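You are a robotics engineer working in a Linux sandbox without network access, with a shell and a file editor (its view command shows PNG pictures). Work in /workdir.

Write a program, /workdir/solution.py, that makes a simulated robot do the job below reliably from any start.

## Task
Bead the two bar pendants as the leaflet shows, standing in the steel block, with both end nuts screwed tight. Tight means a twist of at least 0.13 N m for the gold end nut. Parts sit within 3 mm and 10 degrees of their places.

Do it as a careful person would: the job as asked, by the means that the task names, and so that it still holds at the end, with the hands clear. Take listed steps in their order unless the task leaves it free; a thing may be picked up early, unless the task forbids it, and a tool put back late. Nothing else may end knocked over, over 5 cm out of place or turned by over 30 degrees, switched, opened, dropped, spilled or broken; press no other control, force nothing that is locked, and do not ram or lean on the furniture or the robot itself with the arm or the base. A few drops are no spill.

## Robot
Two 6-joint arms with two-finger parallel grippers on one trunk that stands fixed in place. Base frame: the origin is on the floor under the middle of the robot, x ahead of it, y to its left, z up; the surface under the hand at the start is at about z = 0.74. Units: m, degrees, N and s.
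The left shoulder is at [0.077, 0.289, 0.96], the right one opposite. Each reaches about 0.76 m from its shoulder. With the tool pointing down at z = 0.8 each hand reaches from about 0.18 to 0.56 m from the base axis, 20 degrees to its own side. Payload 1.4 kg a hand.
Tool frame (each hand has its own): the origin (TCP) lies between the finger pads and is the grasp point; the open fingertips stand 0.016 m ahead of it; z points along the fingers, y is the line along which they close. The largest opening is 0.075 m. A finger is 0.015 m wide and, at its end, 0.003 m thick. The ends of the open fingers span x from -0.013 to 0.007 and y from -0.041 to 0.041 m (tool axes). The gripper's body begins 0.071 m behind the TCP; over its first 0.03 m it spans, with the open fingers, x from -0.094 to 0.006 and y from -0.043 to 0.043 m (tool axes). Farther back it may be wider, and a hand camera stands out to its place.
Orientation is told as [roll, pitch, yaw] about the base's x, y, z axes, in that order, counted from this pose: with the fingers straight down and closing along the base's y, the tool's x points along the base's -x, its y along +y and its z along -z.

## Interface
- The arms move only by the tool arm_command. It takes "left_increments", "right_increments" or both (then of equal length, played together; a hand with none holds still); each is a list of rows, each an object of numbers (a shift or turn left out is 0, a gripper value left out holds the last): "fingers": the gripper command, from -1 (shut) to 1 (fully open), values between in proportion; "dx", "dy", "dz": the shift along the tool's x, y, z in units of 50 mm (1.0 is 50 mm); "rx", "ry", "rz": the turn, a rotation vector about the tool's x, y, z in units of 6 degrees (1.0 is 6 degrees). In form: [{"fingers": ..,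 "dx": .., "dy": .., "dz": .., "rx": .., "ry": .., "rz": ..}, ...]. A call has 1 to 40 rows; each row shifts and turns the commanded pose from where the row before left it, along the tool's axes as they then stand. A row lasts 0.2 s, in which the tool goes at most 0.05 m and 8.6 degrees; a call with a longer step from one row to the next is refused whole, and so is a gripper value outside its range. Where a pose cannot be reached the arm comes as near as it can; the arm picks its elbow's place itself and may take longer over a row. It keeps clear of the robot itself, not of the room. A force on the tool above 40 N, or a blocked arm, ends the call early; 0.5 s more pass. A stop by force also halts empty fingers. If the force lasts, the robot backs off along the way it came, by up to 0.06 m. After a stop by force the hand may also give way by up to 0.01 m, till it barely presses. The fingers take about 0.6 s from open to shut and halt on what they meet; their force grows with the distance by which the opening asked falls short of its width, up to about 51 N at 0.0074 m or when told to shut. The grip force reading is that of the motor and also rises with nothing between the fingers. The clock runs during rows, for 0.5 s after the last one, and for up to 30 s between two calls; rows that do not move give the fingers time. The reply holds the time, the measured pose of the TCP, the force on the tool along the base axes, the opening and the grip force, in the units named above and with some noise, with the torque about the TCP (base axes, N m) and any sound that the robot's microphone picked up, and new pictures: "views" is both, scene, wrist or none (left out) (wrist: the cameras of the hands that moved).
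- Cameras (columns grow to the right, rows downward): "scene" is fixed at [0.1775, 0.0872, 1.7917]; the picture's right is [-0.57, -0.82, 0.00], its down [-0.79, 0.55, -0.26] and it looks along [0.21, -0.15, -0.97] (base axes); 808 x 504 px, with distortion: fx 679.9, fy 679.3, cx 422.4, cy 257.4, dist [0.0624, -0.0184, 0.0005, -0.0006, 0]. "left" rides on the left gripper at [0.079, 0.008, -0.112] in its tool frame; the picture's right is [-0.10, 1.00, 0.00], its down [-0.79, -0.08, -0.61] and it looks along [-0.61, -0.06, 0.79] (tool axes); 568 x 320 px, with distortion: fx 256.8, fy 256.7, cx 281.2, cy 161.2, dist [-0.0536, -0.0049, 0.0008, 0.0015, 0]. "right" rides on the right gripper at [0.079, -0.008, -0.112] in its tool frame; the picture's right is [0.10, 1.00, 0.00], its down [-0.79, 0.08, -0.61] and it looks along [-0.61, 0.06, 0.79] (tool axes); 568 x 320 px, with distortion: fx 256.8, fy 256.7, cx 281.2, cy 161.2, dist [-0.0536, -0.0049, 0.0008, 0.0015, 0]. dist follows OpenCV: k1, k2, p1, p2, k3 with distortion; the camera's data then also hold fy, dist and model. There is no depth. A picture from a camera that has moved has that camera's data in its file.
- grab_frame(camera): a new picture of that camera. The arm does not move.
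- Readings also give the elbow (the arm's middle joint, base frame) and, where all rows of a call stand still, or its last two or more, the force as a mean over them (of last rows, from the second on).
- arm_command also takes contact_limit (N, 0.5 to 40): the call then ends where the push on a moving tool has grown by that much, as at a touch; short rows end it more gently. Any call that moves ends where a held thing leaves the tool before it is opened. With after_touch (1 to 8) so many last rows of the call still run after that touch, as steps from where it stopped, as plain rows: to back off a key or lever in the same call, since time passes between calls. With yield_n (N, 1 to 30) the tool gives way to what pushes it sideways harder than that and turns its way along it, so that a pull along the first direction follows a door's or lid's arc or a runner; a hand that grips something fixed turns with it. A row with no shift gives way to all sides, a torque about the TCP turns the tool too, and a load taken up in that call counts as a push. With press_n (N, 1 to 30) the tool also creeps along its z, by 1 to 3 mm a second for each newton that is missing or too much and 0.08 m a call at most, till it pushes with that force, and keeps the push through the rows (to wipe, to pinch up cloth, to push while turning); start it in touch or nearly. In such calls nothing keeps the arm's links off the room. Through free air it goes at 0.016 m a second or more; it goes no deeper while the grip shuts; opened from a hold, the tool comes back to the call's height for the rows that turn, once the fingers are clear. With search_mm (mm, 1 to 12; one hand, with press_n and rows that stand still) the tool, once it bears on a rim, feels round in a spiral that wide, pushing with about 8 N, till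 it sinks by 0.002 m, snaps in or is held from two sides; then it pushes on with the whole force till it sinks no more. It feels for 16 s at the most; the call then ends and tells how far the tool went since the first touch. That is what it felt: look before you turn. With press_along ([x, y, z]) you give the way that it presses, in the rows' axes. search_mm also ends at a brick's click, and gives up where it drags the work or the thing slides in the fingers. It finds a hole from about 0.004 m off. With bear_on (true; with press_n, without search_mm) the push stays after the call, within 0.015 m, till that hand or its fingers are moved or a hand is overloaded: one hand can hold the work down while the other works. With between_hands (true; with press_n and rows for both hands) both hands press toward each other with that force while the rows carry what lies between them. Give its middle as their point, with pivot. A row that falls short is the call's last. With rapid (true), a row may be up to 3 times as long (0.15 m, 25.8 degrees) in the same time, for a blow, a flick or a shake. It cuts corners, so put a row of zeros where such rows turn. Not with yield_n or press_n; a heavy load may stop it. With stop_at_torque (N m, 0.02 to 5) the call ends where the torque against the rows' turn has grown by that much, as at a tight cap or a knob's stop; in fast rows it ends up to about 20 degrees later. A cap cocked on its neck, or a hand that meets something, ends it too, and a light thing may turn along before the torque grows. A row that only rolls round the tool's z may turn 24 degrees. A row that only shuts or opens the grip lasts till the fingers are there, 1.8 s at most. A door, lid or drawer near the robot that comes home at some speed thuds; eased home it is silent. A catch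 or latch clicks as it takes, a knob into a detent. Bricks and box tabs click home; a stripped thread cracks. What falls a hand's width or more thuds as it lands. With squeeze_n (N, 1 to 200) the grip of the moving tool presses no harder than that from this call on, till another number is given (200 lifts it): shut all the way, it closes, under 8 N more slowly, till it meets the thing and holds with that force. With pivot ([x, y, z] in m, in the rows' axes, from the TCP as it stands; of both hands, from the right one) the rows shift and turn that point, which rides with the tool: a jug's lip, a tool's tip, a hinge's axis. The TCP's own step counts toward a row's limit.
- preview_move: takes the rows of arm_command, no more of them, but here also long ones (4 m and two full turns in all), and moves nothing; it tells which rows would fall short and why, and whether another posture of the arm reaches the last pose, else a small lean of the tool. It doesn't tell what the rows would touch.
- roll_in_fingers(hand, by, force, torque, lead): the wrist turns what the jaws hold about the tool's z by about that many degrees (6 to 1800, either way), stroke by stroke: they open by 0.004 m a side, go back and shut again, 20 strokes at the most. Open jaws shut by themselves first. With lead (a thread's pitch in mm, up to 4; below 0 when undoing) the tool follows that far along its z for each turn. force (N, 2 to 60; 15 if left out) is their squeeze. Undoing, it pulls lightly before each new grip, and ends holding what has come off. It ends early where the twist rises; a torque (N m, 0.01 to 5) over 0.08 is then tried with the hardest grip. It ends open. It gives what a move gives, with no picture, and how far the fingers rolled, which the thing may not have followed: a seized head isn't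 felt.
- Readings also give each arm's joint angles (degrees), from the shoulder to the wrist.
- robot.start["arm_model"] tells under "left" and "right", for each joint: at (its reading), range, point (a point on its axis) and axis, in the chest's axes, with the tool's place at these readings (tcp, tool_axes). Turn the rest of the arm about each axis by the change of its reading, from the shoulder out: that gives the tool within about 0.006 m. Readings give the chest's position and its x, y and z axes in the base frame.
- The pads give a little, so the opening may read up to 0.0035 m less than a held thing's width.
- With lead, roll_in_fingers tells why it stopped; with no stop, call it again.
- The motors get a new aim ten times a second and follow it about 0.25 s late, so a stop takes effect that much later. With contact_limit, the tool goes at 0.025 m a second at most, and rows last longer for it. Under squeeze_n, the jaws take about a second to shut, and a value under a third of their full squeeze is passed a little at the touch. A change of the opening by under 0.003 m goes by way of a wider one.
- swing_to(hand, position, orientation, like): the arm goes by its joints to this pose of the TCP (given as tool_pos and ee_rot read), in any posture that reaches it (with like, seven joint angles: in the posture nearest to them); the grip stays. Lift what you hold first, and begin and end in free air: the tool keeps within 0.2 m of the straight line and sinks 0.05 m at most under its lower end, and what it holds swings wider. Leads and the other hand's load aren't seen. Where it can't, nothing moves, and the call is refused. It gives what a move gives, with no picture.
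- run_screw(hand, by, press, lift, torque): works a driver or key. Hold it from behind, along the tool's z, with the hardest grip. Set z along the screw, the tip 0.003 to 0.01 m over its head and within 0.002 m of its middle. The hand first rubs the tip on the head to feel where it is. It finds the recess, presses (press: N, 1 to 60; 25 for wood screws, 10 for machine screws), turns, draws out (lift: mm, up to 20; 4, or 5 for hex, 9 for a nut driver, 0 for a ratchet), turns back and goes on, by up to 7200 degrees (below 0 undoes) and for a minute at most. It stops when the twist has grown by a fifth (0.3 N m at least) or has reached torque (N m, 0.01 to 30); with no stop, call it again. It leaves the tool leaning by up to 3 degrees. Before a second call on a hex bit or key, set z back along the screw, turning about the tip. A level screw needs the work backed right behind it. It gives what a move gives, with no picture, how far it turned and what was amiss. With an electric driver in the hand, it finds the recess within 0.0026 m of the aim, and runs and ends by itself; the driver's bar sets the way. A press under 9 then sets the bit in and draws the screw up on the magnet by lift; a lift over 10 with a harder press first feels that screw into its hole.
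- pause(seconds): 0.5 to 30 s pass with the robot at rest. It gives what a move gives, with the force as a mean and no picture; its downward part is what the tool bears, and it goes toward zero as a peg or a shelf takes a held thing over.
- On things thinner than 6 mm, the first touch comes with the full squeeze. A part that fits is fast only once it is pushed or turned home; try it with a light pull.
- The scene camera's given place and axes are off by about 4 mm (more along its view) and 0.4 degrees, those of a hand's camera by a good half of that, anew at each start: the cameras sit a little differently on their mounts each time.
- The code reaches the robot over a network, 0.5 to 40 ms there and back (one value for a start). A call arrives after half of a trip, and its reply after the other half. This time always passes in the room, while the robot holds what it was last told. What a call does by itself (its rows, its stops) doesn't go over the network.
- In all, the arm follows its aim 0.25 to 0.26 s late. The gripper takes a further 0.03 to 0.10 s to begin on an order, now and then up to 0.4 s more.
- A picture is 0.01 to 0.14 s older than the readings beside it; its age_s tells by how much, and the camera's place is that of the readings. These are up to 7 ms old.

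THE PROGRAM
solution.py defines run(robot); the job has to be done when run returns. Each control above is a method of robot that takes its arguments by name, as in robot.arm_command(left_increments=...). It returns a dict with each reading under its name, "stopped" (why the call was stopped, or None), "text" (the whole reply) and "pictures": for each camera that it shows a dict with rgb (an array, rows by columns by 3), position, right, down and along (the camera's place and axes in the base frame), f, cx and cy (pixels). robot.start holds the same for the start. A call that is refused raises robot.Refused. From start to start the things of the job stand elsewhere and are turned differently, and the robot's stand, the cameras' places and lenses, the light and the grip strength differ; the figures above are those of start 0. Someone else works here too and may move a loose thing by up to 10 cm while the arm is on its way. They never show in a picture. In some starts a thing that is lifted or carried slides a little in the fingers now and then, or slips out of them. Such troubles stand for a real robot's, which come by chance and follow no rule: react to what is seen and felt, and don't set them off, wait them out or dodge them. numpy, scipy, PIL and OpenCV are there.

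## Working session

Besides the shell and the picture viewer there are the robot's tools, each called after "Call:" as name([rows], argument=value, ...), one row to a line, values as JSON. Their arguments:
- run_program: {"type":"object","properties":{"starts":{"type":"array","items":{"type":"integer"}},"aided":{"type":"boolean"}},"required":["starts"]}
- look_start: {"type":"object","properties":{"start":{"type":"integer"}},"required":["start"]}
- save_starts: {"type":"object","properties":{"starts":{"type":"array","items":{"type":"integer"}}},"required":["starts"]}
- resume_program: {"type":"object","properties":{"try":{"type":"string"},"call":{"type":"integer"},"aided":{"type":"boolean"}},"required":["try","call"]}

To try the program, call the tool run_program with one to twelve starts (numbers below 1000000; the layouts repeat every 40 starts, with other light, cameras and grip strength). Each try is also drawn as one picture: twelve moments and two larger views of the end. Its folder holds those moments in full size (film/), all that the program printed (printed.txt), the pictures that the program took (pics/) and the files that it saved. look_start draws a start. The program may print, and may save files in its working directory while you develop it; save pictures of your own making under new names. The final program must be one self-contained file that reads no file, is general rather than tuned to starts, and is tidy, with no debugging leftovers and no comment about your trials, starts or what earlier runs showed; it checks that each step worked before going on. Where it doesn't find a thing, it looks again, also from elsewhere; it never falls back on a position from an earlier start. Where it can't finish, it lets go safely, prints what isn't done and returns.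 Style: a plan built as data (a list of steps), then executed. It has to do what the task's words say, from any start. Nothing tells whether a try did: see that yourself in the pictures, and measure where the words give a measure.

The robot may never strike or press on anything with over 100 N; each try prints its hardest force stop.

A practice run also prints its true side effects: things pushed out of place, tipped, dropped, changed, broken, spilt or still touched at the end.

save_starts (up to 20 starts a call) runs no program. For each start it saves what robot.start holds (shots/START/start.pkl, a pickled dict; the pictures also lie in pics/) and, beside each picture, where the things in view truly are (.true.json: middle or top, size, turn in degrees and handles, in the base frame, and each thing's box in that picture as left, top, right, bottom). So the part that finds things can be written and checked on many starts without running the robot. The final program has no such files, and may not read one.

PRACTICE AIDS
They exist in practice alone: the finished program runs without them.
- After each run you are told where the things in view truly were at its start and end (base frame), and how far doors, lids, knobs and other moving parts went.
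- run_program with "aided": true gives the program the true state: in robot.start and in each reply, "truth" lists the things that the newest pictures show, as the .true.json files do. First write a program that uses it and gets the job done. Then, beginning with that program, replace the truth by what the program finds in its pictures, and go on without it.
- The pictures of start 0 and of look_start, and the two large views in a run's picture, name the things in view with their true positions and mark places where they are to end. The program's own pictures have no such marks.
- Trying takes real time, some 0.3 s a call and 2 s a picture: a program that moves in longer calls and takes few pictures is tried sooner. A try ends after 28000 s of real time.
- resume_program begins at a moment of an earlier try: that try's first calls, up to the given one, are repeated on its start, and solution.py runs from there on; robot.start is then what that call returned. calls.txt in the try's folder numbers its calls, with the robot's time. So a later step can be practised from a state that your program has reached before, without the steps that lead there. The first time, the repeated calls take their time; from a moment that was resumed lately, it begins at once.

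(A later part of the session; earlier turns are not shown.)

```bash
cd /workdir && ls -la . src dev exp runs && cat src/00_head.py src/10_geometry.py src/20_camera.py
```

```text
.:
total 84
drwxr-xr-x 10 agent agent  4096 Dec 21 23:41 .
drwxr-xr-x 22 root  root   4096 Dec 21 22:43 ..
drwxr-xr-x  2 agent agent  4096 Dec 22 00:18 dev
drwxr-xr-x  2 agent agent  4096 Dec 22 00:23 exp
drwxr-xr-x  2 agent agent  4096 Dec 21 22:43 pics
drwxr-xr-x 25 agent agent  4096 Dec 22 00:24 runs
drwxr-xr-x 42 agent agent  4096 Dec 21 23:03 shots
-rw-r--r--  1 agent agent 39665 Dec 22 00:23 solution.py
drwxr-xr-x  2 agent agent  4096 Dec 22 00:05 src
drwxr-xr-x  3 agent agent  4096 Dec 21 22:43 start0
drwxr-xr-x  2 agent agent  4096 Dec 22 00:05 tmp

dev:
total 128
drwxr-xr-x  2 agent agent   4096 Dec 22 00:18 .
drwxr-xr-x 10 agent agent   4096 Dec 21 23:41 ..
-rw-r--r--  1 agent agent    525 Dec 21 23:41 build.py
-rw-r--r--  1 agent agent 104323 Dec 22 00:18 layouts.pkl
-rw-r--r--  1 agent agent   2336 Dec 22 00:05 lib.py
-rw-r--r--  1 agent agent    613 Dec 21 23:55 strip.py
-rw-r--r--  1 agent agent   2297 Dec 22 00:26 tail.py

exp:
total 72
drwxr-xr-x  2 agent agent 4096 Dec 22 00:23 .
drwxr-xr-x 10 agent agent 4096 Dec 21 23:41 ..
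-rw-r--r--  1 agent agent 2094 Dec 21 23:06 base.py
-rw-r--r--  1 agent agent 1816 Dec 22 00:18 common.py
-rw-r--r--  1 agent agent 1510 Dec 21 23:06 e1.py
-rw-r--r--  1 agent agent 1223 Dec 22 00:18 e10.py
-rw-r--r--  1 agent agent 1023 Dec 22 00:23 e11.py
-rw-r--r--  1 agent agent 1379 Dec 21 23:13 e2.py
-rw-r--r--  1 agent agent 1212 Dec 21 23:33 e3.py
-rw-r--r--  1 agent agent 1309 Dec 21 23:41 e4.py
-rw-r--r--  1 agent agent 1884 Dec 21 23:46 e5.py
-rw-r--r--  1 agent agent 2658 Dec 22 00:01 e6.py
-rw-r--r--  1 agent agent  907 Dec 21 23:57 e7.py
-rw-r--r--  1 agent agent 1713 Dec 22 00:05 e8.py
-rw-r--r--  1 agent agent 3259 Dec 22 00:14 e9.py
-rw-r--r--  1 agent agent 1369 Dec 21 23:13 kin.py
-rw-r--r--  1 agent agent 7652 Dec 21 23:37 vis.py

runs:
total 100
drwxr-xr-x 25 agent agent 4096 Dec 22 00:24 .
drwxr-xr-x 10 agent agent 4096 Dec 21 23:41 ..
drwxr-xr-x  3 agent agent 4096 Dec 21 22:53 002_start1
drwxr-xr-x  4 agent agent 4096 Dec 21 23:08 004_start0
drwxr-xr-x  4 agent agent 4096 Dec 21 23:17 005_start0
drwxr-xr-x  4 agent agent 4096 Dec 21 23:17 005_start2
drwxr-xr-x  4 agent agent 4096 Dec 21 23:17 005_start5
drwxr-xr-x  4 agent agent 4096 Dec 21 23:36 006_start0
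drwxr-xr-x  4 agent agent 4096 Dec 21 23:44 007_start2
drwxr-xr-x  4 agent agent 4096 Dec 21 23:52 008_start2
drwxr-xr-x  4 agent agent 4096 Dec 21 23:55 009_start2
drwxr-xr-x  4 agent agent 4096 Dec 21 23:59 010_start2
drwxr-xr-x  4 agent agent 4096 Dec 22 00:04 011_start2
drwxr-xr-x  4 agent agent 4096 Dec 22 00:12 012_start2
drwxr-xr-x  4 agent agent 4096 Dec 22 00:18 013_start2
drwxr-xr-x  4 agent agent 4096 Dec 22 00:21 014_start0
drwxr-xr-x  4 agent agent 4096 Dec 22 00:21 014_start1
drwxr-xr-x  4 agent agent 4096 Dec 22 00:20 014_start2
drwxr-xr-x  4 agent agent 4096 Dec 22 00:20 014_start3
drwxr-xr-x  4 agent agent 4096 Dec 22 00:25 015_start16
drwxr-xr-x  4 agent agent 4096 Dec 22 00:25 015_start18
drwxr-xr-x  4 agent agent 4096 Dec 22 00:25 015_start20
drwxr-xr-x  4 agent agent 4096 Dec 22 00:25 015_start27
drwxr-xr-x  4 agent agent 4096 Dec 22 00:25 015_start31
drwxr-xr-x  4 agent agent 4096 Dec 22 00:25 015_start37

src:
total 64
drwxr-xr-x  2 agent agent  4096 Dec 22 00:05 .
drwxr-xr-x 10 agent agent  4096 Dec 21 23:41 ..
-rw-r--r--  1 agent agent   295 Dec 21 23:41 00_head.py
-rw-r--r--  1 agent agent  4246 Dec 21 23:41 10_geometry.py
-rw-r--r--  1 agent agent  8287 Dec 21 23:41 20_camera.py
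-rw-r--r--  1 agent agent  8711 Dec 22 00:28 30_fixtures.py
-rw-r--r--  1 agent agent  1538 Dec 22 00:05 35_parts.py
-rw-r--r--  1 agent agent 13191 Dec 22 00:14 40_arm.py
"""Bead two bar pendants, standing in the steel block, and screw their end nuts tight."""
import copy

import cv2
import numpy as np
from scipy.spatial.transform import Rotation

UP = np.array([0.0, 0.0, 1.0])
HANDS = ("left", "right")


class Trouble(Exception):
    """A step did not work."""
# ---------------------------------------------------------------- geometry

DOWN = np.diag([-1.0, 1.0, -1.0])


def rot_x(a):
    c, s = np.cos(a), np.sin(a)
    return np.array([[1, 0, 0], [0, c, -s], [0, s, c]])


def rot_y(a):
    c, s = np.cos(a), np.sin(a)
    return np.array([[c, 0, s], [0, 1, 0], [-s, 0, c]])


def rot_z(a):
    c, s = np.cos(a), np.sin(a)
    return np.array([[c, -s, 0], [s, c, 0], [0, 0, 1]])


def rot(vector):
    return cv2.Rodrigues(np.array(vector, float))[0]


def rot_vector(matrix):
    return Rotation.from_matrix(matrix).as_rotvec()


def norm(v):
    return np.linalg.norm(v, axis=-1)


def unit(v):
    return np.asarray(v) / np.maximum(norm(v), 1e-12)[..., None]


def flat(v):
    return np.asarray(v) * [1, 1, 0]


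def angle_between(a, b):
    return np.degrees(np.arccos(np.clip(unit(a) @ unit(b), -1, 1)))


def turn_between(a, b):
    """The least rotation that takes direction a to direction b."""
    return rot(unit(np.cross(a, b)) * np.radians(angle_between(a, b)))


def attitude(yaw, lean):
    """Tool axes with the camera facing along yaw and the fingers leaning that way (degrees)."""
    return rot_z(np.radians(yaw)) @ rot_y(-np.radians(lean)) @ DOWN


def between(a, b, t):
    """The pose a fraction t of the way from pose a to pose b."""
    return a[0] + t * (b[0] - a[0]), rot(t * rot_vector(b[1] @ a[1].T)) @ a[1]


# ---------------------------------------------------------------- kinematics

BASE = {"left": np.array([0.06, 0.3, 0.96]), "right": np.array([0.06, -0.3, 0.96])}
SHOULDER = np.array([0.02, 0, 0])
UPPER_ARM = np.array([0, 0, 0.264])
FOREARM = np.array([0.245, 0, 0.06])
WRIST = np.array([0, 0, -0.074])
WRIST_TO_TCP = np.array([0.044, 0, 0.1663])
JOINT_SIGNS = {"left": np.array([-1, 1, 1, 1, 1, 1]), "right": np.array([1, 1, 1, 1, -1, -1])}
JOINT_ZEROS = np.array([0, 0, 90, 90, 90, 0])
JOINT_LOW = np.radians([-140, -88, -70, -178, -88, -118])
JOINT_HIGH = np.radians([140, 118, 85, -2, 88, 118])


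def chain(hand, q):
    """Places of shoulder, elbow, forearm's end, wrist and TCP; the wrist's and the tool's axes."""
    turn = rot_z(q[0])
    shoulder = BASE[hand] + turn @ SHOULDER
    elbow = shoulder + turn @ rot_y(q[1]) @ UPPER_ARM
    fore = elbow + turn @ rot_y(q[1] + q[2]) @ FOREARM
    wrist_axes = turn @ rot_y(q[1] + q[2] + q[3])
    wrist = fore + wrist_axes @ WRIST
    axes = wrist_axes @ rot_x(q[4]) @ rot_z(q[5]) @ DOWN
    return np.array([shoulder, elbow, fore, wrist, wrist + axes @ WRIST_TO_TCP]), wrist_axes, axes


def forward(hand, q):
    points, _, axes = chain(hand, q)
    return points[4], axes


def inverse(hand, pose):
    """Joint angles for a pose; out of reach, the elbow comes out straight, beyond its limit."""
    wrist = pose[0] - pose[1] @ WRIST_TO_TCP - BASE[hand]
    turn = np.arctan2(wrist[1], wrist[0])
    m = rot_z(-turn) @ pose[1] @ DOWN
    pitch = np.arctan2(m[0, 2], m[2, 2])
    end = rot_z(-turn) @ wrist - rot_y(pitch) @ WRIST - SHOULDER
    a, b = norm(UPPER_ARM), norm(FOREARM)
    bend = np.arccos(np.clip((end @ end - a * a - b * b) / (2 * a * b), -1, 1))
    lift = np.arctan2(end[0], end[2]) - np.arctan2(b * np.sin(bend), a + b * np.cos(bend))
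    elbow = bend - np.arctan2(FOREARM[0], FOREARM[2])
    return np.array([turn, lift, elbow, pitch - lift - elbow,
                     np.arcsin(np.clip(-m[1, 2], -1, 1)), np.arctan2(m[1, 0], m[1, 1])])


def jacobian(hand, q):
    """Shift and turn of the tool for each joint."""
    points, wrist_axes, axes = chain(hand, q)
    side = wrist_axes[:, 1]
    spins = np.array([UP, side, side, side, wrist_axes[:, 0], -axes[:, 2]])
    pivots = np.array([BASE[hand], *points[:4], points[3]])
    return np.vstack([np.cross(spins, points[4] - pivots).T, spins.T])


def gravity_load(hand, q):
    """Rough torque of the arm's own weight on joints 2 to 5 (N m)."""
    points, wrist_axes, axes = chain(hand, q)
    centres = np.vstack([(points[:3] + points[1:4]) / 2, points[3] + 0.07 * axes[:, 2]])
    weights = np.array([12.0, 10.0, 8.0, 8.0])
    levers = [weights[i:] @ (centres[i:] - points[i]) for i in range(4)]
    spins = [wrist_axes[:, 1]] * 3 + [wrist_axes[:, 0]]
    return np.array([v[0] * s[1] - v[1] * s[0] for v, s in zip(levers, spins)])
# ---------------------------------------------------------------- pictures

class View:
    """A picture with its camera's lens and pose."""

    def __init__(self, picture):
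        self.rgb = picture["rgb"]
        self.light = ((self.rgb / 140.0) ** 1.3 / 1.3).astype(np.float32)
        self.p = np.array(picture["position"], float)
        u, _, v = np.linalg.svd(np.array([picture["right"], picture["down"], picture["along"]]).T)
        self.R = u @ v
        self.f = np.array([picture["f"], picture.get("fy", picture["f"])])
        self.c = np.array([picture["cx"], picture["cy"]])
        self.dist = np.array(picture.get("dist", np.zeros(5)), float)
        self.hidden = np.zeros(self.rgb.shape[:2], bool)

    def at(self, p, R):
        view = copy.copy(self)
        view.p, view.R = p, R
        return view

    def nudged(self, d):
        return self.at(self.p + d[:3], rot(d[3:6]) @ self.R)

    def pixels(self, local):
        z = np.maximum(local[..., 2], 1e-3)
        x, y = np.clip(local[..., 0] / z, -1.7, 1.7), np.clip(local[..., 1] / z, -1.2, 1.2)
        k, r = self.dist, x * x + y * y
        g = 1 + k[0] * r + k[1] * r * r
        return np.stack([x * g + 2 * k[2] * x * y + k[3] * (r + 2 * x * x),
                         y * g + k[2] * (r + 2 * y * y) + 2 * k[3] * x * y], -1) * self.f + self.c

    def project(self, points):
        return self.pixels((points - self.p) @ self.R)

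    def depth(self, points):
        return (points - self.p) @ self.R[:, 2]

    def rays(self, uv):
        uv = np.asarray(uv, float)
        lens = np.array([[self.f[0], 0, self.c[0]], [0, self.f[1], self.c[1]], [0, 0, 1]])
        xy = cv2.undistortPoints(uv.reshape(-1, 1, 2), lens, self.dist).reshape(uv.shape)
        return unit(np.concatenate([xy, np.ones_like(xy[..., :1])], -1)) @ self.R.T

    def on_level(self, uv, z):
        rays = self.rays(uv)
        return self.p + rays * ((z - self.p[2]) / np.minimum(rays[..., 2], -1e-3))[..., None]

    def shows(self, points, margin=4):
        """Whether points lie in the picture and are not behind the hand."""
        uv = self.project(points)
        size = np.array(self.hidden.shape[::-1])
        inside = ((uv > margin) & (uv < size - 1 - margin)).all(-1) & (self.depth(points) > 0.03)
        at = np.clip(uv, 0, size - 1).round().astype(int)
        return inside & ~self.hidden[at[..., 1], at[..., 0]]


def sample(image, uv):
    """Bilinear values of an image at pixel places of any shape."""
    places = uv.reshape(-1, 2).astype(np.float32)
    n = len(places)
    padded = np.vstack([places, np.zeros((1000 - n % 1000, 2), np.float32)])
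    values = cv2.remap(image, padded.reshape(-1, 1000, 2), None, cv2.INTER_LINEAR,
                       borderMode=cv2.BORDER_REPLICATE)
    values = values.reshape(len(padded), -1)
    return values[:n].reshape(*uv.shape[:-1], values.shape[1])


def find_edges(image, uv, along, reach):
    """For each expected edge point: the edge found across it, the normal and a weight."""
    normal = along[:, ::-1] * [-1, 1]
    steps = np.arange(-reach - 1.5, reach + 1.6, 0.5)
    line = uv[:, None] + steps[:, None] * normal[:, None]
    profile = sum(sample(image, line + side * along[:, None]) for side in (-1.2, 0, 1.2)) / 3
    slope = profile[:, 4:] + profile[:, 3:-1] - profile[:, 1:-3] - profile[:, :-4]
    steps = steps[2:-2]
    strength = np.sqrt(slope.mean(2) ** 2 + 4 * slope.var(2)) / 3
    middle = strength[:, 1:-1]
    score = ((middle >= strength[:, 2:]) & (middle > strength[:, :-2])) * np.sqrt(middle)
    score = score * np.exp(-(steps[1:-1] / reach) ** 2)
    best, rows = score.argmax(1) + 1, np.arange(len(uv))
    a, b, c = (strength[rows, best + i] for i in (-1, 0, 1))
    offset = steps[best] + np.clip(0.25 * (a - c) / np.minimum(a - 2 * b + c, -1e-6), -0.5, 0.5)
    contrast = b / (profile.mean((1, 2)) + 0.1) * (score.max(1) > 0)
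    return uv + offset[:, None] * normal, normal, np.clip((contrast - 0.008) / 0.03, 0, 1)


def fit_edges(image, outline, prior, reaches, bias=0.15):
    """Fit a model's parameters, as changes from their expected values, to a picture's edges.

    outline(d) picks the edge points seen at parameters d; it returns a function that gives their
    pixels for any parameters, their directions in the picture, and the edge that each is on.
    Returns the parameters, the picture's information on them, which points fit, and their edges.
    """
    d, held = np.zeros(len(prior)), np.linalg.inv(prior)
    for reach in reaches:
        pixels, along, edge = outline(d)
        if len(edge) < 4:
            return d, np.zeros_like(prior), np.zeros(len(edge), bool), edge
        uv = pixels(d)
        found, normal, trust = find_edges(image, uv, along, reach)
        slopes = np.stack([((pixels(d + 1e-5 * e) - uv) * normal).sum(1) / 1e-5
                           for e in np.eye(len(d))], 1)
        miss = ((uv - found) * normal).sum(1) - slopes @ d
        for narrowing in (2.5, 3.5, 5, 7):
            scale = max(0.45, reach / narrowing)
            weight = trust / (1 + ((miss + slopes @ d) / scale) ** 2) ** 2 / 0.4 ** 2
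            weight /= 1 + 0.5 * bias ** 2 * np.bincount(edge, weight)[edge]
            information = slopes.T @ (weight[:, None] * slopes)
            d = -np.linalg.solve(information + held, slopes.T @ (weight * miss))
    return d, information, (abs(miss + slopes @ d) < 0.8) & (trust > 0.2), edge


# ---------------------------------------------------------------- the hand in its own camera

FINGER_OUTER = np.array([[6.6, 3.22, 13], [6.6, 4.49, 6], [6.55, 5.55, 0], [6.56, 6.96, -8],
                         [6.7, 7.67, -12], [6.8, 9.18, -16], [6.8, 14.2, -28],
                         [6.76, 20.06, -42]]) / 1000
FINGER_INNER = np.array([[-49.2, 2.22, -34], [-37, 1.46, -20], [-22.4, 0.45, -4],
                         [-15.24, 0.08, 4], [-9.8, 0.12, 10]]) / 1000
FINGER_END = np.array([[6.17, 1.0, 15.96], [6.17, 1.6, 15.96]]) / 1000
FINGER_SECTIONS = [(16, -6, 2.6), (-12, -30, 7.7), (-50, -68, 23), (-80, -90, 25)]
MAX_OPENING = 0.0755


def nominal_mount(hand):
    """The camera's pose in the tool frame."""
    s = 1 if hand == "left" else -1
    along = unit([-0.6088, -0.0595 * s, 0.7911])
    down = unit(np.cross(along, [-0.0973 * s, 0.9952, 0]))
    return np.array([0.0796, 0.0078 * s, -0.1122]), np.array([np.cross(down, along), down, along]).T


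def hand_hulls(opening):
    """Convex pieces of fingers and gripper body in the tool frame."""
    hulls = [np.array([[x, y, z] for x in (0.007, -0.094) for y in (-0.045, 0.045)
                       for z in (-0.066, -0.105)])]
    for side in (-1, 1):
        rings = [[[x / 1000, side * (opening / 2 + y / 1000), z / 1000]
                  for x in (6.7, far) for y in (0, thick)] for z, far, thick in FINGER_SECTIONS]
        hulls += [np.array(a + b) for a, b in zip(rings, rings[1:])]
    return hulls


def cover(view, hulls, grow):
    """Mask of the pixels that convex pieces cover."""
    mask = np.zeros(view.rgb.shape[:2], np.uint8)
    for hull in hulls:
        corners = cv2.convexHull((view.project(hull) * 8).round().astype(np.int32))
        cv2.fillConvexPoly(mask, corners, 1, shift=3)
    return cv2.dilate(mask, cv2.getStructuringElement(cv2.MORPH_ELLIPSE, (2 * grow + 1,) * 2)) > 0


def fit_mount(view, opening, prior, reaches):
    """Correct a view, posed in the tool frame, by the outline of the empty fingers."""
    points, ahead, edges = [], [], []
    for side in (-1, 1):
        for line, count in ((FINGER_OUTER, 36), (FINGER_INNER, 24), (FINGER_END, 3)):
            line = (line + [0, opening / 2, 0]) * [1, side, 1]
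            run = np.r_[0, np.cumsum(norm(np.diff(line, axis=0)))]
            along = np.array([np.interp(np.linspace(0, run[-1], count), run, c) for c in line.T]).T
            points.append(along)
            ahead.append(along + 1e-4 * unit(np.gradient(along, axis=0)))
            edges.append(np.full(count, len(edges)))
    points, ahead, edges = np.vstack(points), np.vstack(ahead), np.hstack(edges)

    def pixels(d):
        return view.nudged(d).project(points)

    def outline(d):
        return pixels, unit(view.nudged(d).project(ahead) - pixels(d)), edges

    return fit_edges(view.light, outline, prior, reaches)
```

```bash
cd /workdir && cat src/30_fixtures.py src/35_parts.py src/40_arm.py
```

```text
# ---------------------------------------------------------------- board, block and stand

TABLE_Z, BOARD_Z, STAND_Z, BLOCK_Z = 0.74, 0.75, 0.7642, 0.776
BOARD_HALF = np.array([0.11, 0.31])
STAND_HALF = np.array([0.016, 0.05])
BLOCK_HALF = np.array([0.032, 0.065])
SLOT_HALF = np.array([0.0024, 0.0065])
STAND_ON_BOARD = np.array([0.05, -0.2003, 0])
BLOCK_ON_BOARD = np.array([0.01, 0, 0])
SLOT_Y = {"left": 0.035, "right": -0.035}
CORNERS = np.array([[-1, -1], [1, -1], [1, 1], [-1, 1]])


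class Box:
    """An upright box; place is (x, y, yaw)."""

    def __init__(self, place, half, foot, top):
        self.place, self.half, self.foot, self.top = np.array(place, float), half, foot, top
        self.R = rot_z(place[2])

    def point(self, local):
        return flat(self.place) + np.asarray(local) @ self.R.T

    def local(self, points):
        return (points - flat(self.place)) @ self.R

    def part(self, offset, half, foot, top):
        return Box(self.point(offset) + UP * (self.place[2] + offset[2]) - UP * offset[2],
                   half, foot, top)

    def corners(self, z):
        return self.point(np.c_[CORNERS * self.half, np.full(4, z)])

    def outside(self, points):
        """Level distance from the footprint; below zero inside it."""
        beyond = abs(self.local(points)[..., :2]) - self.half
        return norm(np.maximum(beyond, 0)) + np.minimum(beyond.max(-1), 0)

    def edges(self, eye):
        """The edges that show from a place."""
        foot, top = self.corners(self.foot), self.corners(self.top)
        facing = [np.cross(top[(i + 1) % 4] - top[i], UP) @ (eye - top[i]) > 0 for i in range(4)]
        edges = [(top[i], top[(i + 1) % 4]) for i in range(4)]
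        if self.foot < self.top:
            edges += [(foot[i], foot[(i + 1) % 4]) for i in range(4) if facing[i]]
            edges += [(foot[i], top[i]) for i in range(4) if facing[i] != facing[i - 1]]
        return edges

    def hides(self, points, eye, margin=0.002):
        start = self.local(points)
        way = self.local(eye) - start + 1e-9
        a = (np.r_[-self.half, self.foot] - margin - start) / way
        b = (np.r_[self.half, self.top] + margin - start) / way
        enter, leave = np.minimum(a, b).max(-1), np.maximum(a, b).min(-1)
        return (enter < leave) & (leave > 0)


class Fixtures:
    """The board with the bars' stand on it, and the block."""

    def __init__(self, board, block=None):
        self.board = Box(board, BOARD_HALF, TABLE_Z + 0.0003, BOARD_Z - 0.0003)
        self.stand = self.board.part(STAND_ON_BOARD, STAND_HALF, BOARD_Z + 0.0007, STAND_Z)
        if block is None:
            block = self.board.part(BLOCK_ON_BOARD, BLOCK_HALF, 0, 0).place
        self.block = Box(block, BLOCK_HALF, BOARD_Z + 0.0007, BLOCK_Z)
        self.slots = {side: self.block.part([0, y, 0], SLOT_HALF, BLOCK_Z, BLOCK_Z)
                      for side, y in SLOT_Y.items()}

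    def ground(self, points):
        """Height of the surface at these places."""
        z = np.full(np.shape(points)[:-1], TABLE_Z)
        for box, top in ((self.board, BOARD_Z), (self.stand, STAND_Z), (self.block, BLOCK_Z)):
            z = np.where(box.outside(points) < 0, top, z)
        return z

    def edge_points(self, view, empty_slots=(), gap=4):
        """Points on the edges that a view shows: places, directions, edge numbers, on-block flags."""
        boxes = [self.board, self.stand, self.block] + [self.slots[s] for s in empty_slots]
        t = np.linspace(0, 1, 100)
        points, ahead, numbers, on_block = [], [], [], []
        for k, box in enumerate(boxes):
            for i, (a, b) in enumerate(box.edges(view.p)):
                line = a + t[:, None] * (b - a)
                steps = norm(np.diff(view.project(line), axis=0)) * (view.depth(line[1:]) > 0.03)
                run = np.r_[0, np.cumsum(steps)]
                if run[-1] < 6:
                    continue
                n = max(1, int((run[-1] - 4) / gap))
                share = np.interp(2 + (np.arange(n) + 0.5) / n * (run[-1] - 4), run, t)
                line = a + share[:, None] * (b - a)
                seen = view.shows(line)
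                for other in (self.stand, self.block):
                    if other is not box and k < 3:
                        seen &= ~other.hides(line, view.p)
                points.append(line[seen])
                ahead.append(line[seen] + 1e-4 * unit(b - a))
                numbers.append(np.full(seen.sum(), 20 * k + i))
                on_block.append(np.full(seen.sum(), k >= 2))
        if not points:
            return np.zeros((0, 3)), np.zeros((0, 2)), np.zeros(0, int), np.zeros(0, bool)
        points = np.vstack(points)
        along = unit(view.project(np.vstack(ahead)) - view.project(points))
        return points, along, np.hstack(numbers), np.hstack(on_block)


def edge_field(view, blur=1.5):
    """The picture's gradient, nearly of unit length on any clear edge."""
    grey = cv2.GaussianBlur(np.log(view.rgb.astype(np.float32) + 20).mean(2), (0, 0), blur)
    field = np.dstack([cv2.Sobel(grey, cv2.CV_32F, 1, 0), cv2.Sobel(grey, cv2.CV_32F, 0, 1)]) / 8
    field *= ~view.hidden[..., None]
    field[[0, -1]] = field[:, [0, -1]] = 0
    return field / (norm(field)[..., None] + 0.006)


def edge_support(field, uv, along):
    gradient = sample(field, uv)
    return (gradient ** 2).sum(-1) - 2 * (gradient * along).sum(-1) ** 2


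def rough_turn(view, fixtures, span=32):
    """The turn of the camera that best lays the fixtures' edges on the picture's."""
    whole = copy.copy(view)
    whole.hidden = np.zeros_like(view.hidden)
    points, along, _, on_block = fixtures.edge_points(whole, gap=6)
    field, steps = edge_field(view), np.arange(-span, span + 1, 2.0) / view.f[0]
    best, turn = -np.inf, np.zeros(3)
    for roll in np.radians([-4.5, -3, -1.5, 0, 1.5, 3, 4.5]):
        turns = np.array([[a, b, roll] for a in steps for b in steps])
        uv = view.pixels((points - view.p) @ view.R @ Rotation.from_rotvec(turns).as_matrix())
        score = edge_support(field, uv, along) @ (1.0 + on_block)
        if score.max() > best:
            best, turn = score.max(), turns[score.argmax()]
    return view.R @ turn


def fit_fixtures(view, fixtures, prior, reaches, empty_slots=(), start=np.zeros(9)):
    """Fit the camera's pose (six numbers) and the block's place (three) to a picture."""
    def outline(d):
        now = Fixtures(fixtures.board.place, fixtures.block.place + start[6:] + d[6:])
        points, along, edge, on_block = now.edge_points(view.nudged(start + d), empty_slots)
        in_block = now.block.local(points[on_block])

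        def pixels(e):
            place = fixtures.block.place + start[6:] + e[6:]
            points[on_block] = flat(place) + in_block @ rot_z(place[2]).T
            return view.nudged(start + e).project(points)

        return pixels, along, edge

    d, information, fits, edge = fit_edges(view.light, outline, prior, reaches)
    return start + d, information, fits, edge


def board_guesses(view, count=3):
    """The likeliest places of the board in a picture: a dark slab, with the orange stand on it."""
    cell, half = 0.004, 96
    x, y = np.meshgrid(np.arange(-0.15, 1.02, cell), np.arange(-0.75, 0.75, cell), indexing="ij")
    plane = np.dstack([x, y, np.full_like(x, BOARD_Z)])
    logs = np.log(sample(view.rgb.astype(np.float32), view.project(plane)) + 20)
    seen = view.shows(plane).astype(np.uint8)

    def slopes(image, seen=None):
        image = cv2.GaussianBlur(image.astype(np.float32), (0, 0), 1.2)
        field = np.dstack([cv2.Sobel(image, cv2.CV_32F, 1, 0), cv2.Sobel(image, cv2.CV_32F, 0, 1)]) / 8
        if seen is not None:
            field *= cv2.erode(seen, np.ones((7, 7)))[..., None] / (norm(field)[..., None] + 0.02)
        return field

    field = np.dstack([slopes(-logs.mean(2), seen), slopes(logs[..., 0] - logs[..., 2], seen)])
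    patch = np.dstack([*np.mgrid[-half:half + 1, -half:half + 1] * cell, np.zeros((2 * half + 1,) * 2)])
    yaws, scores = np.radians(np.arange(-24, 24.1, 1.5)), []
    for yaw in yaws:
        fixtures = Fixtures([0, 0, yaw])
        board, stand = (np.clip(0.5 - box.outside(patch) / cell, 0, 1)
                        for box in (fixtures.board, fixtures.stand))
        scores.append(cv2.matchTemplate(field, np.dstack([slopes(board), slopes(stand)]), cv2.TM_CCORR))
    scores, guesses = np.array(scores), []
    for _ in range(count):
        k, i, j = np.unravel_index(scores.argmax(), scores.shape)
        guesses.append(np.array([x[i + half, 0], y[0, j + half], yaws[k]]))
        scores[:, max(i - 8, 0):i + 9, max(j - 8, 0):j + 9] = -np.inf
    return guesses
# ---------------------------------------------------------------- beads, nuts and bars

def rings(profile, count=40):
    """Points on a turned shape about z, from (radius, height) pairs in mm."""
    a = np.linspace(0, 2 * np.pi, count, endpoint=False)
    return np.vstack([np.c_[r * np.cos(a), r * np.sin(a), np.full(count, z)] for r, z in profile]) / 1000


BEAD = rings([(r, s * z) for r, z in ((5.3, 6), (6.4, 5.5), (7.1, 4.4), (7.4, 2)) for s in (-1, 1)])
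ROD = rings([(1.5, 8), (1.5, 63.2), (0.9, 64)], 16)
COLLAR = rings([(7, 0), (7, 8)])


def silhouette(view, points, gap=1.5):
    """Evenly spaced points on the outline of a convex shape, and its directions in the picture."""
    uv = view.project(points)
    loop = cv2.convexHull(uv.astype(np.float32), returnPoints=False)[:, 0]
    loop = np.r_[loop, loop[0]]
    run = np.r_[0, np.cumsum(norm(np.diff(uv[loop], axis=0)))]
    at = np.linspace(0, run[-1], max(12, int(run[-1] / gap)), endpoint=False)
    line = np.array([np.interp(at, run, c) for c in points[loop].T]).T
    uv = view.project(line)
    return line, unit(np.roll(uv, -1, 0) - np.roll(uv, 1, 0))


def fit_shape(view, points, prior, reaches):
    """Fit the shift of a convex shape to a picture."""
    def outline(d):
        line, along = silhouette(view, points + d)
        seen = view.shows(line)
        sector = (np.arange(len(line)) * 8 // len(line))[seen]
        return (lambda e: view.project(line[seen] - d + e)), along[seen], sector

    return fit_edges(view.light, outline, prior, reaches)
# ---------------------------------------------------------------- where the hands truly are

class Calibration:
    """Kalman estimate of both arms' errors and of the block's place, refined by every picture."""

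    OFFSET, SAG, PLAY, LOCAL = slice(0, 6), slice(6, 10), slice(10, 16), slice(16, 22)
    TOOL, ROOT, SIZE = slice(22, 28), slice(28, 34), 34
    SPREAD = np.r_[np.radians([1.5, 3, 3, 3, 2, 1] + [0.25, 0.3, 0.4, 0.7] + [0.06] * 6 + [0.1] * 6),
                   [0.002] * 3, np.radians([0.7] * 3), [0.008] * 3, np.radians([0.5] * 3)]

    def __init__(self, board, block):
        arm = np.zeros(self.SIZE)
        arm[self.SAG], arm[self.PLAY] = np.radians(0.15), np.radians(-0.08)
        self.board = board
        self.x = np.r_[arm, arm, block]
        self.P = np.diag(np.r_[self.SPREAD, self.SPREAD, 0.002, 0.002, 0.015] ** 2)
        self.index = {hand: np.arange(self.SIZE) + i * self.SIZE for i, hand in enumerate(HANDS)}
        self.seen_at = {}

    def fixtures(self):
        return Fixtures(self.board, self.x[-3:])

    def bend(self, hand, q, play, e):
        return (e[self.OFFSET] + e[self.LOCAL] + e[self.PLAY] * play
                + np.r_[0, e[self.SAG] * gravity_load(hand, q), 0])

    def true_pose(self, hand, q, play, e=None):
        e = self.x[self.index[hand]] if e is None else e
        p, R = forward(hand, q + self.bend(hand, q, play, e))
        tool, root = e[self.TOOL], e[self.ROOT]
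        tip = rot(root[3:])
        return BASE[hand] + root[:3] + tip @ (p + R @ tool[:3] - BASE[hand]), tip @ R @ rot(tool[3:])

    def joints_for(self, hand, pose, play=0.0):
        """The joint readings at which the tool truly has this pose."""
        e = self.x[self.index[hand]]
        tool, root = e[self.TOOL], e[self.ROOT]
        tip = rot(root[3:]).T
        R = tip @ pose[1] @ rot(tool[3:]).T
        q = inverse(hand, (BASE[hand] + tip @ (pose[0] - root[:3] - BASE[hand]) - R @ tool[:3], R))
        return q - self.bend(hand, q - self.bend(hand, q, play, e), play, e)

    def forget(self, hand, q):
        """The local part of the error fades as the arm leaves the place of its last picture."""
        moved = norm(q - self.seen_at.get(hand, q))
        self.seen_at[hand] = q
        keep = 0.97 * np.exp(-moved / 0.3)
        i = self.index[hand][self.LOCAL]
        self.x[i] *= keep
        self.P[i] *= keep
        self.P[:, i] *= keep
        self.P[i, i] += (1 - keep ** 2) * self.SPREAD[self.LOCAL] ** 2

    def camera_pose(self, arm, e=None):
        p, R = self.true_pose(arm.hand, arm.q, arm.play, e)
        return p + R @ arm.mount[0], R @ arm.mount[1]

    def locate(self, arm, view, empty_slots):
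        """Pose a hand's picture by the fixtures in it, and learn from it. Tells if they fitted."""
        index = self.index[arm.hand]
        self.forget(arm.hand, arm.q)
        view.p, view.R = self.camera_pose(arm)
        slopes = np.zeros((9, len(self.x)))
        slopes[6:, -3:] = np.eye(3)
        for i, step in zip(index, 1e-5 * np.eye(self.SIZE)):
            p, R = self.camera_pose(arm, self.x[index] + step)
            spin = R @ view.R.T
            slopes[:6, i] = np.r_[p - view.p, spin[2, 1], spin[0, 2], spin[1, 0]] / 1e-5
        prior = slopes @ self.P @ slopes.T
        fixtures = self.fixtures()
        doubt = np.sqrt(np.trace(prior[3:6, 3:6])) * view.f[0]
        result = None
        if doubt < 6:
            result = fit_fixtures(view, fixtures, prior, (5, 3, 2, 2), empty_slots)
        if result is None or result[2].sum() < 0.6 * len(result[2]):
            turn = rough_turn(view, fixtures, 32 if doubt > 6 else 12)
            loose = prior + np.diag([0.003] * 3 + [0.02] * 3 + [0] * 3) ** 2
            result = fit_fixtures(view, fixtures, loose, (8, 6, 4, 3, 2, 2), empty_slots,
                                  np.r_[0, 0, 0, turn, 0, 0, 0])
        d, information, fits, edge = result
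        view.fits, view.edge = fits, edge
        if fits.sum() < max(25, 0.55 * len(fits)):
            return False
        gain = self.P @ slopes.T @ np.linalg.solve(np.eye(9) + information @ prior, information)
        if doubt < 6:
            self.x += self.P @ slopes.T @ np.linalg.solve(prior, d)
        else:
            self.x += gain @ d
        self.P -= gain @ slopes @ self.P
        self.P = (self.P + self.P.T) / 2
        view.p, view.R = self.camera_pose(arm)
        return True


# ---------------------------------------------------------------- moving an arm

class Arm:
    """One arm, moved to true poses, with the friction of its joints fed forward."""

    FRICTION = np.radians([0.3, 0.72, 0.45, 0.25, 0.45, 0.35])
    STIFFNESS = np.array([80.0, 80, 80, 10, 10, 10])
    PLAY_WIDTH = np.radians(0.1)

    def __init__(self, robot, hand, calibration):
        self.robot, self.hand, self.calibration = robot, hand, calibration
        self.mount = nominal_mount(hand)
        self.mount_doubt = np.diag([0.002, 0.0015, 0.0025] + [0.004] * 3) ** 2
        self.lag = {1: self.FRICTION.copy(), -1: -self.FRICTION}
        self.q, self.play = None, np.zeros(6)
        self.read(robot.start)
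        self.aim = None

    def read(self, reply):
        """Take over the readings; joint angles and tool pose together give finer joint angles."""
        hand = self.hand
        coarse = np.delete(reply[hand + "_joint angles"], 2)
        coarse = np.radians(coarse - JOINT_ZEROS) * JOINT_SIGNS[hand]
        turn = Rotation.from_euler("xyz", reply[hand + "_ee_rot"], degrees=True).as_matrix()
        p, R = forward(hand, coarse)
        weight = np.array([10.0] * 3 + [1.0] * 3)
        miss = np.r_[reply[hand + "_tool_pos"] - p, rot_vector(turn @ DOWN @ R.T)] * weight
        slopes = jacobian(hand, coarse) * weight[:, None]
        q = coarse + np.linalg.solve(slopes.T @ slopes + np.eye(6), slopes.T @ miss)
        if self.q is not None:
            self.play = np.clip(self.play + (q - self.q) / self.PLAY_WIDTH, -1, 1)
        self.q, self.reply = q, reply
        self.opening = reply[hand + "_opening"]

    @property
    def pose(self):
        return self.calibration.true_pose(self.hand, self.q, self.play)

    def room(self, pose):
        """Degrees left to the nearest joint limit at a pose."""
        q = self.calibration.joints_for(self.hand, pose)
        straight = inverse(self.hand, pose)[2]
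        return np.degrees(min((q - JOINT_LOW).min(), (JOINT_HIGH - q).min(), straight - JOINT_LOW[2]))

    def bearing(self, point):
        way = point - BASE[self.hand]
        return np.degrees(np.arctan2(way[1], way[0]))

    def anchor(self):
        """In free air: give the motors an aim that is known."""
        self.aim = forward(self.hand, self.q)
        angles = Rotation.from_matrix(self.aim[1] @ DOWN).as_euler("xyz", degrees=True)
        self.read(self.robot.swing_to(hand=self.hand, position=self.aim[0].tolist(),
                                      orientation=angles.tolist()))
        self.anchored = True

    def row_to(self, q):
        """Rows that take the motors' aim to these joint angles."""
        goal = forward(self.hand, q)
        start = self.aim
        n = int(max(norm(goal[0] - start[0]) / 0.048, norm(rot_vector(goal[1] @ start[1].T)) / 0.145)) + 1
        rows = []
        for i in range(n):
            p, R = between(start, goal, (i + 1) / n)
            values = np.r_[(p - self.aim[0]) @ self.aim[1] / 0.05,
                           np.degrees(rot_vector(self.aim[1].T @ R)) / 6]
            rows.append(dict(zip(("dx", "dy", "dz", "rx", "ry", "rz"), values.tolist())))
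            self.aim = p, R
        return rows

    def send(self, rows, look=False, **options):
        """Play rows; tells whether all of them ran."""
        if look:
            rows = rows + [{"dx": 0.0}]
        for first in range(0, len(rows), 40):
            views = "wrist" if look and first + 40 >= len(rows) else "none"
            reply = self.robot.arm_command(**{self.hand + "_increments": rows[first:first + 40]},
                                           views=views, **options)
            self.read(reply)
            if reply["stopped"] or "as far as the arm can" in reply["text"]:
                self.aim, self.anchored = forward(self.hand, self.q), False
                return False
        return True

    def follow(self, poses, step=0.03, turn=6.0, opening=None, push=None, look=False, **options):
        """Move the tool along straight lines through true poses, pushing with a force at the end."""
        hand, model = self.hand, self.calibration
        path, last = [], self.pose
        for pose in poses:
            angle = np.degrees(norm(rot_vector(pose[1] @ last[1].T)))
            n = int(max(norm(pose[0] - last[0]) / step, angle / turn)) + 1
            path += [between(last, pose, (i + 1) / n) for i in range(n)]
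            last = pose
        slack = model.x[model.index[hand]][model.PLAY]
        link, rows = self.q + slack * self.play, []
        centre, width = (self.lag[1] + self.lag[-1]) / 2, (self.lag[1] - self.lag[-1]) / 2
        way, travel = np.zeros(6), np.zeros(6)
        for i, pose in enumerate(path):
            goal = model.joints_for(hand, pose)
            change, link = goal - link, goal
            travel = np.where(change * travel > 0, travel + change, change)
            way = np.clip(travel / np.radians(0.04), -1, 1)
            if i == 0:
                rows += self.row_to(self.q + centre + 0.7 * width * way)
            aim = goal - slack * way + centre + width * way
            if push is not None and i == len(path) - 1:
                aim = aim + jacobian(hand, goal)[:3].T @ push / self.STIFFNESS
            rows += self.row_to(aim)
        if opening is not None:
            rows[0]["fingers"] = float(np.clip(2 * opening / MAX_OPENING - 1, -1, 1))
        done = self.send(rows, look, **options)
        self.last_aim, self.last_travel = aim, travel
        return done

    def nudge(self, point, shift, step=0.002, look=False):
        """Shift a point of the tool finely: up or down with the arm, sideways with the wrist."""
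        hand, model = self.hand, self.calibration
        slopes = jacobian(hand, self.q)
        change = np.linalg.solve(slopes, np.r_[shift[2] * UP, 0, 0, 0])
        lever = forward(hand, self.q)[1] @ point
        wrist = slopes[:3, 3:5] + np.cross(slopes[3:, 3:5].T, lever).T
        change[3:5] += np.linalg.solve(wrist[:2], shift[:2])
        change += np.linalg.solve(slopes, np.r_[-(wrist[2] @ np.linalg.solve(wrist[:2], shift[:2])) * UP, 0, 0, 0]) * (abs(shift[2]) > 0.001)
        way = np.sign(change) * (abs(change) > np.radians(0.05))
        behind = inverse(hand, self.aim) - self.q
        usual = np.where(way > 0, self.lag[1], self.lag[-1])
        taut = (behind / usual > 0.6) & (behind / usual < 1.4)
        slack = model.x[model.index[hand]][model.PLAY] * (self.play - way)
        start = self.q + np.where(taut, behind, usual) + slack
        start = np.where(way == 0, self.q + (self.lag[1] + self.lag[-1]) / 2, start)
        rows = [] if taut[way != 0].all() else self.row_to(np.where(taut, start, (start + 4 * (self.q + usual)) / 5 - 0.2 * usual * abs(way)))
        n = int(norm(shift) / step) + 1
        for i in range(n):
            rows += self.row_to(start + change * abs(way) * (i + 1) / n)
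        return self.send(rows, look)

    def learn_friction(self):
        """After a move through free air: note how far each joint stayed behind its aim."""
        behind = self.last_aim - self.q
        for sign in (1, -1):
            moved = (sign * self.last_travel > np.radians(0.5)) & (abs(behind) < np.radians(2.5))
            self.lag[sign] += 0.15 * moved * (behind - self.lag[sign])

    def go(self, *poses, **options):
        """Move through free air."""
        if not self.follow(poses, **options):
            raise Trouble(f"the {self.hand} arm was stopped on its way")
        if self.anchored:
            self.learn_friction()

    def fingers(self, opening, look=False, **options):
        value = float(np.clip(2 * opening / MAX_OPENING - 1, -1, 1))
        self.send([{"fingers": value}, {"dx": 0.0}], look, **options)

    def picture(self):
        """The newest picture, posed in the tool frame, with the hand marked."""
        pictures = self.reply.get("pictures") or {}
        if self.hand not in pictures:
            pictures = self.robot.grab_frame(camera=self.hand)["pictures"]
        view = View(pictures[self.hand]).at(*self.mount)
        view.hidden = cover(view, hand_hulls(self.opening), 4)
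        return view

    def learn_mount(self):
        """Find where the camera sits from a picture of the open, empty fingers."""
        view = self.picture()
        first = np.trace(self.mount_doubt[:3, :3]) > 0.002 ** 2
        d, information, fits, _ = fit_mount(view, self.opening, self.mount_doubt,
                                            (10, 8, 6, 4, 3, 2, 2) if first else (3, 2, 2))
        if fits.mean() > 0.7:
            view = view.nudged(d)
            self.mount = view.p, view.R
            self.mount_doubt = np.linalg.inv(np.linalg.inv(self.mount_doubt) + information)
        return fits.mean() > 0.7
```

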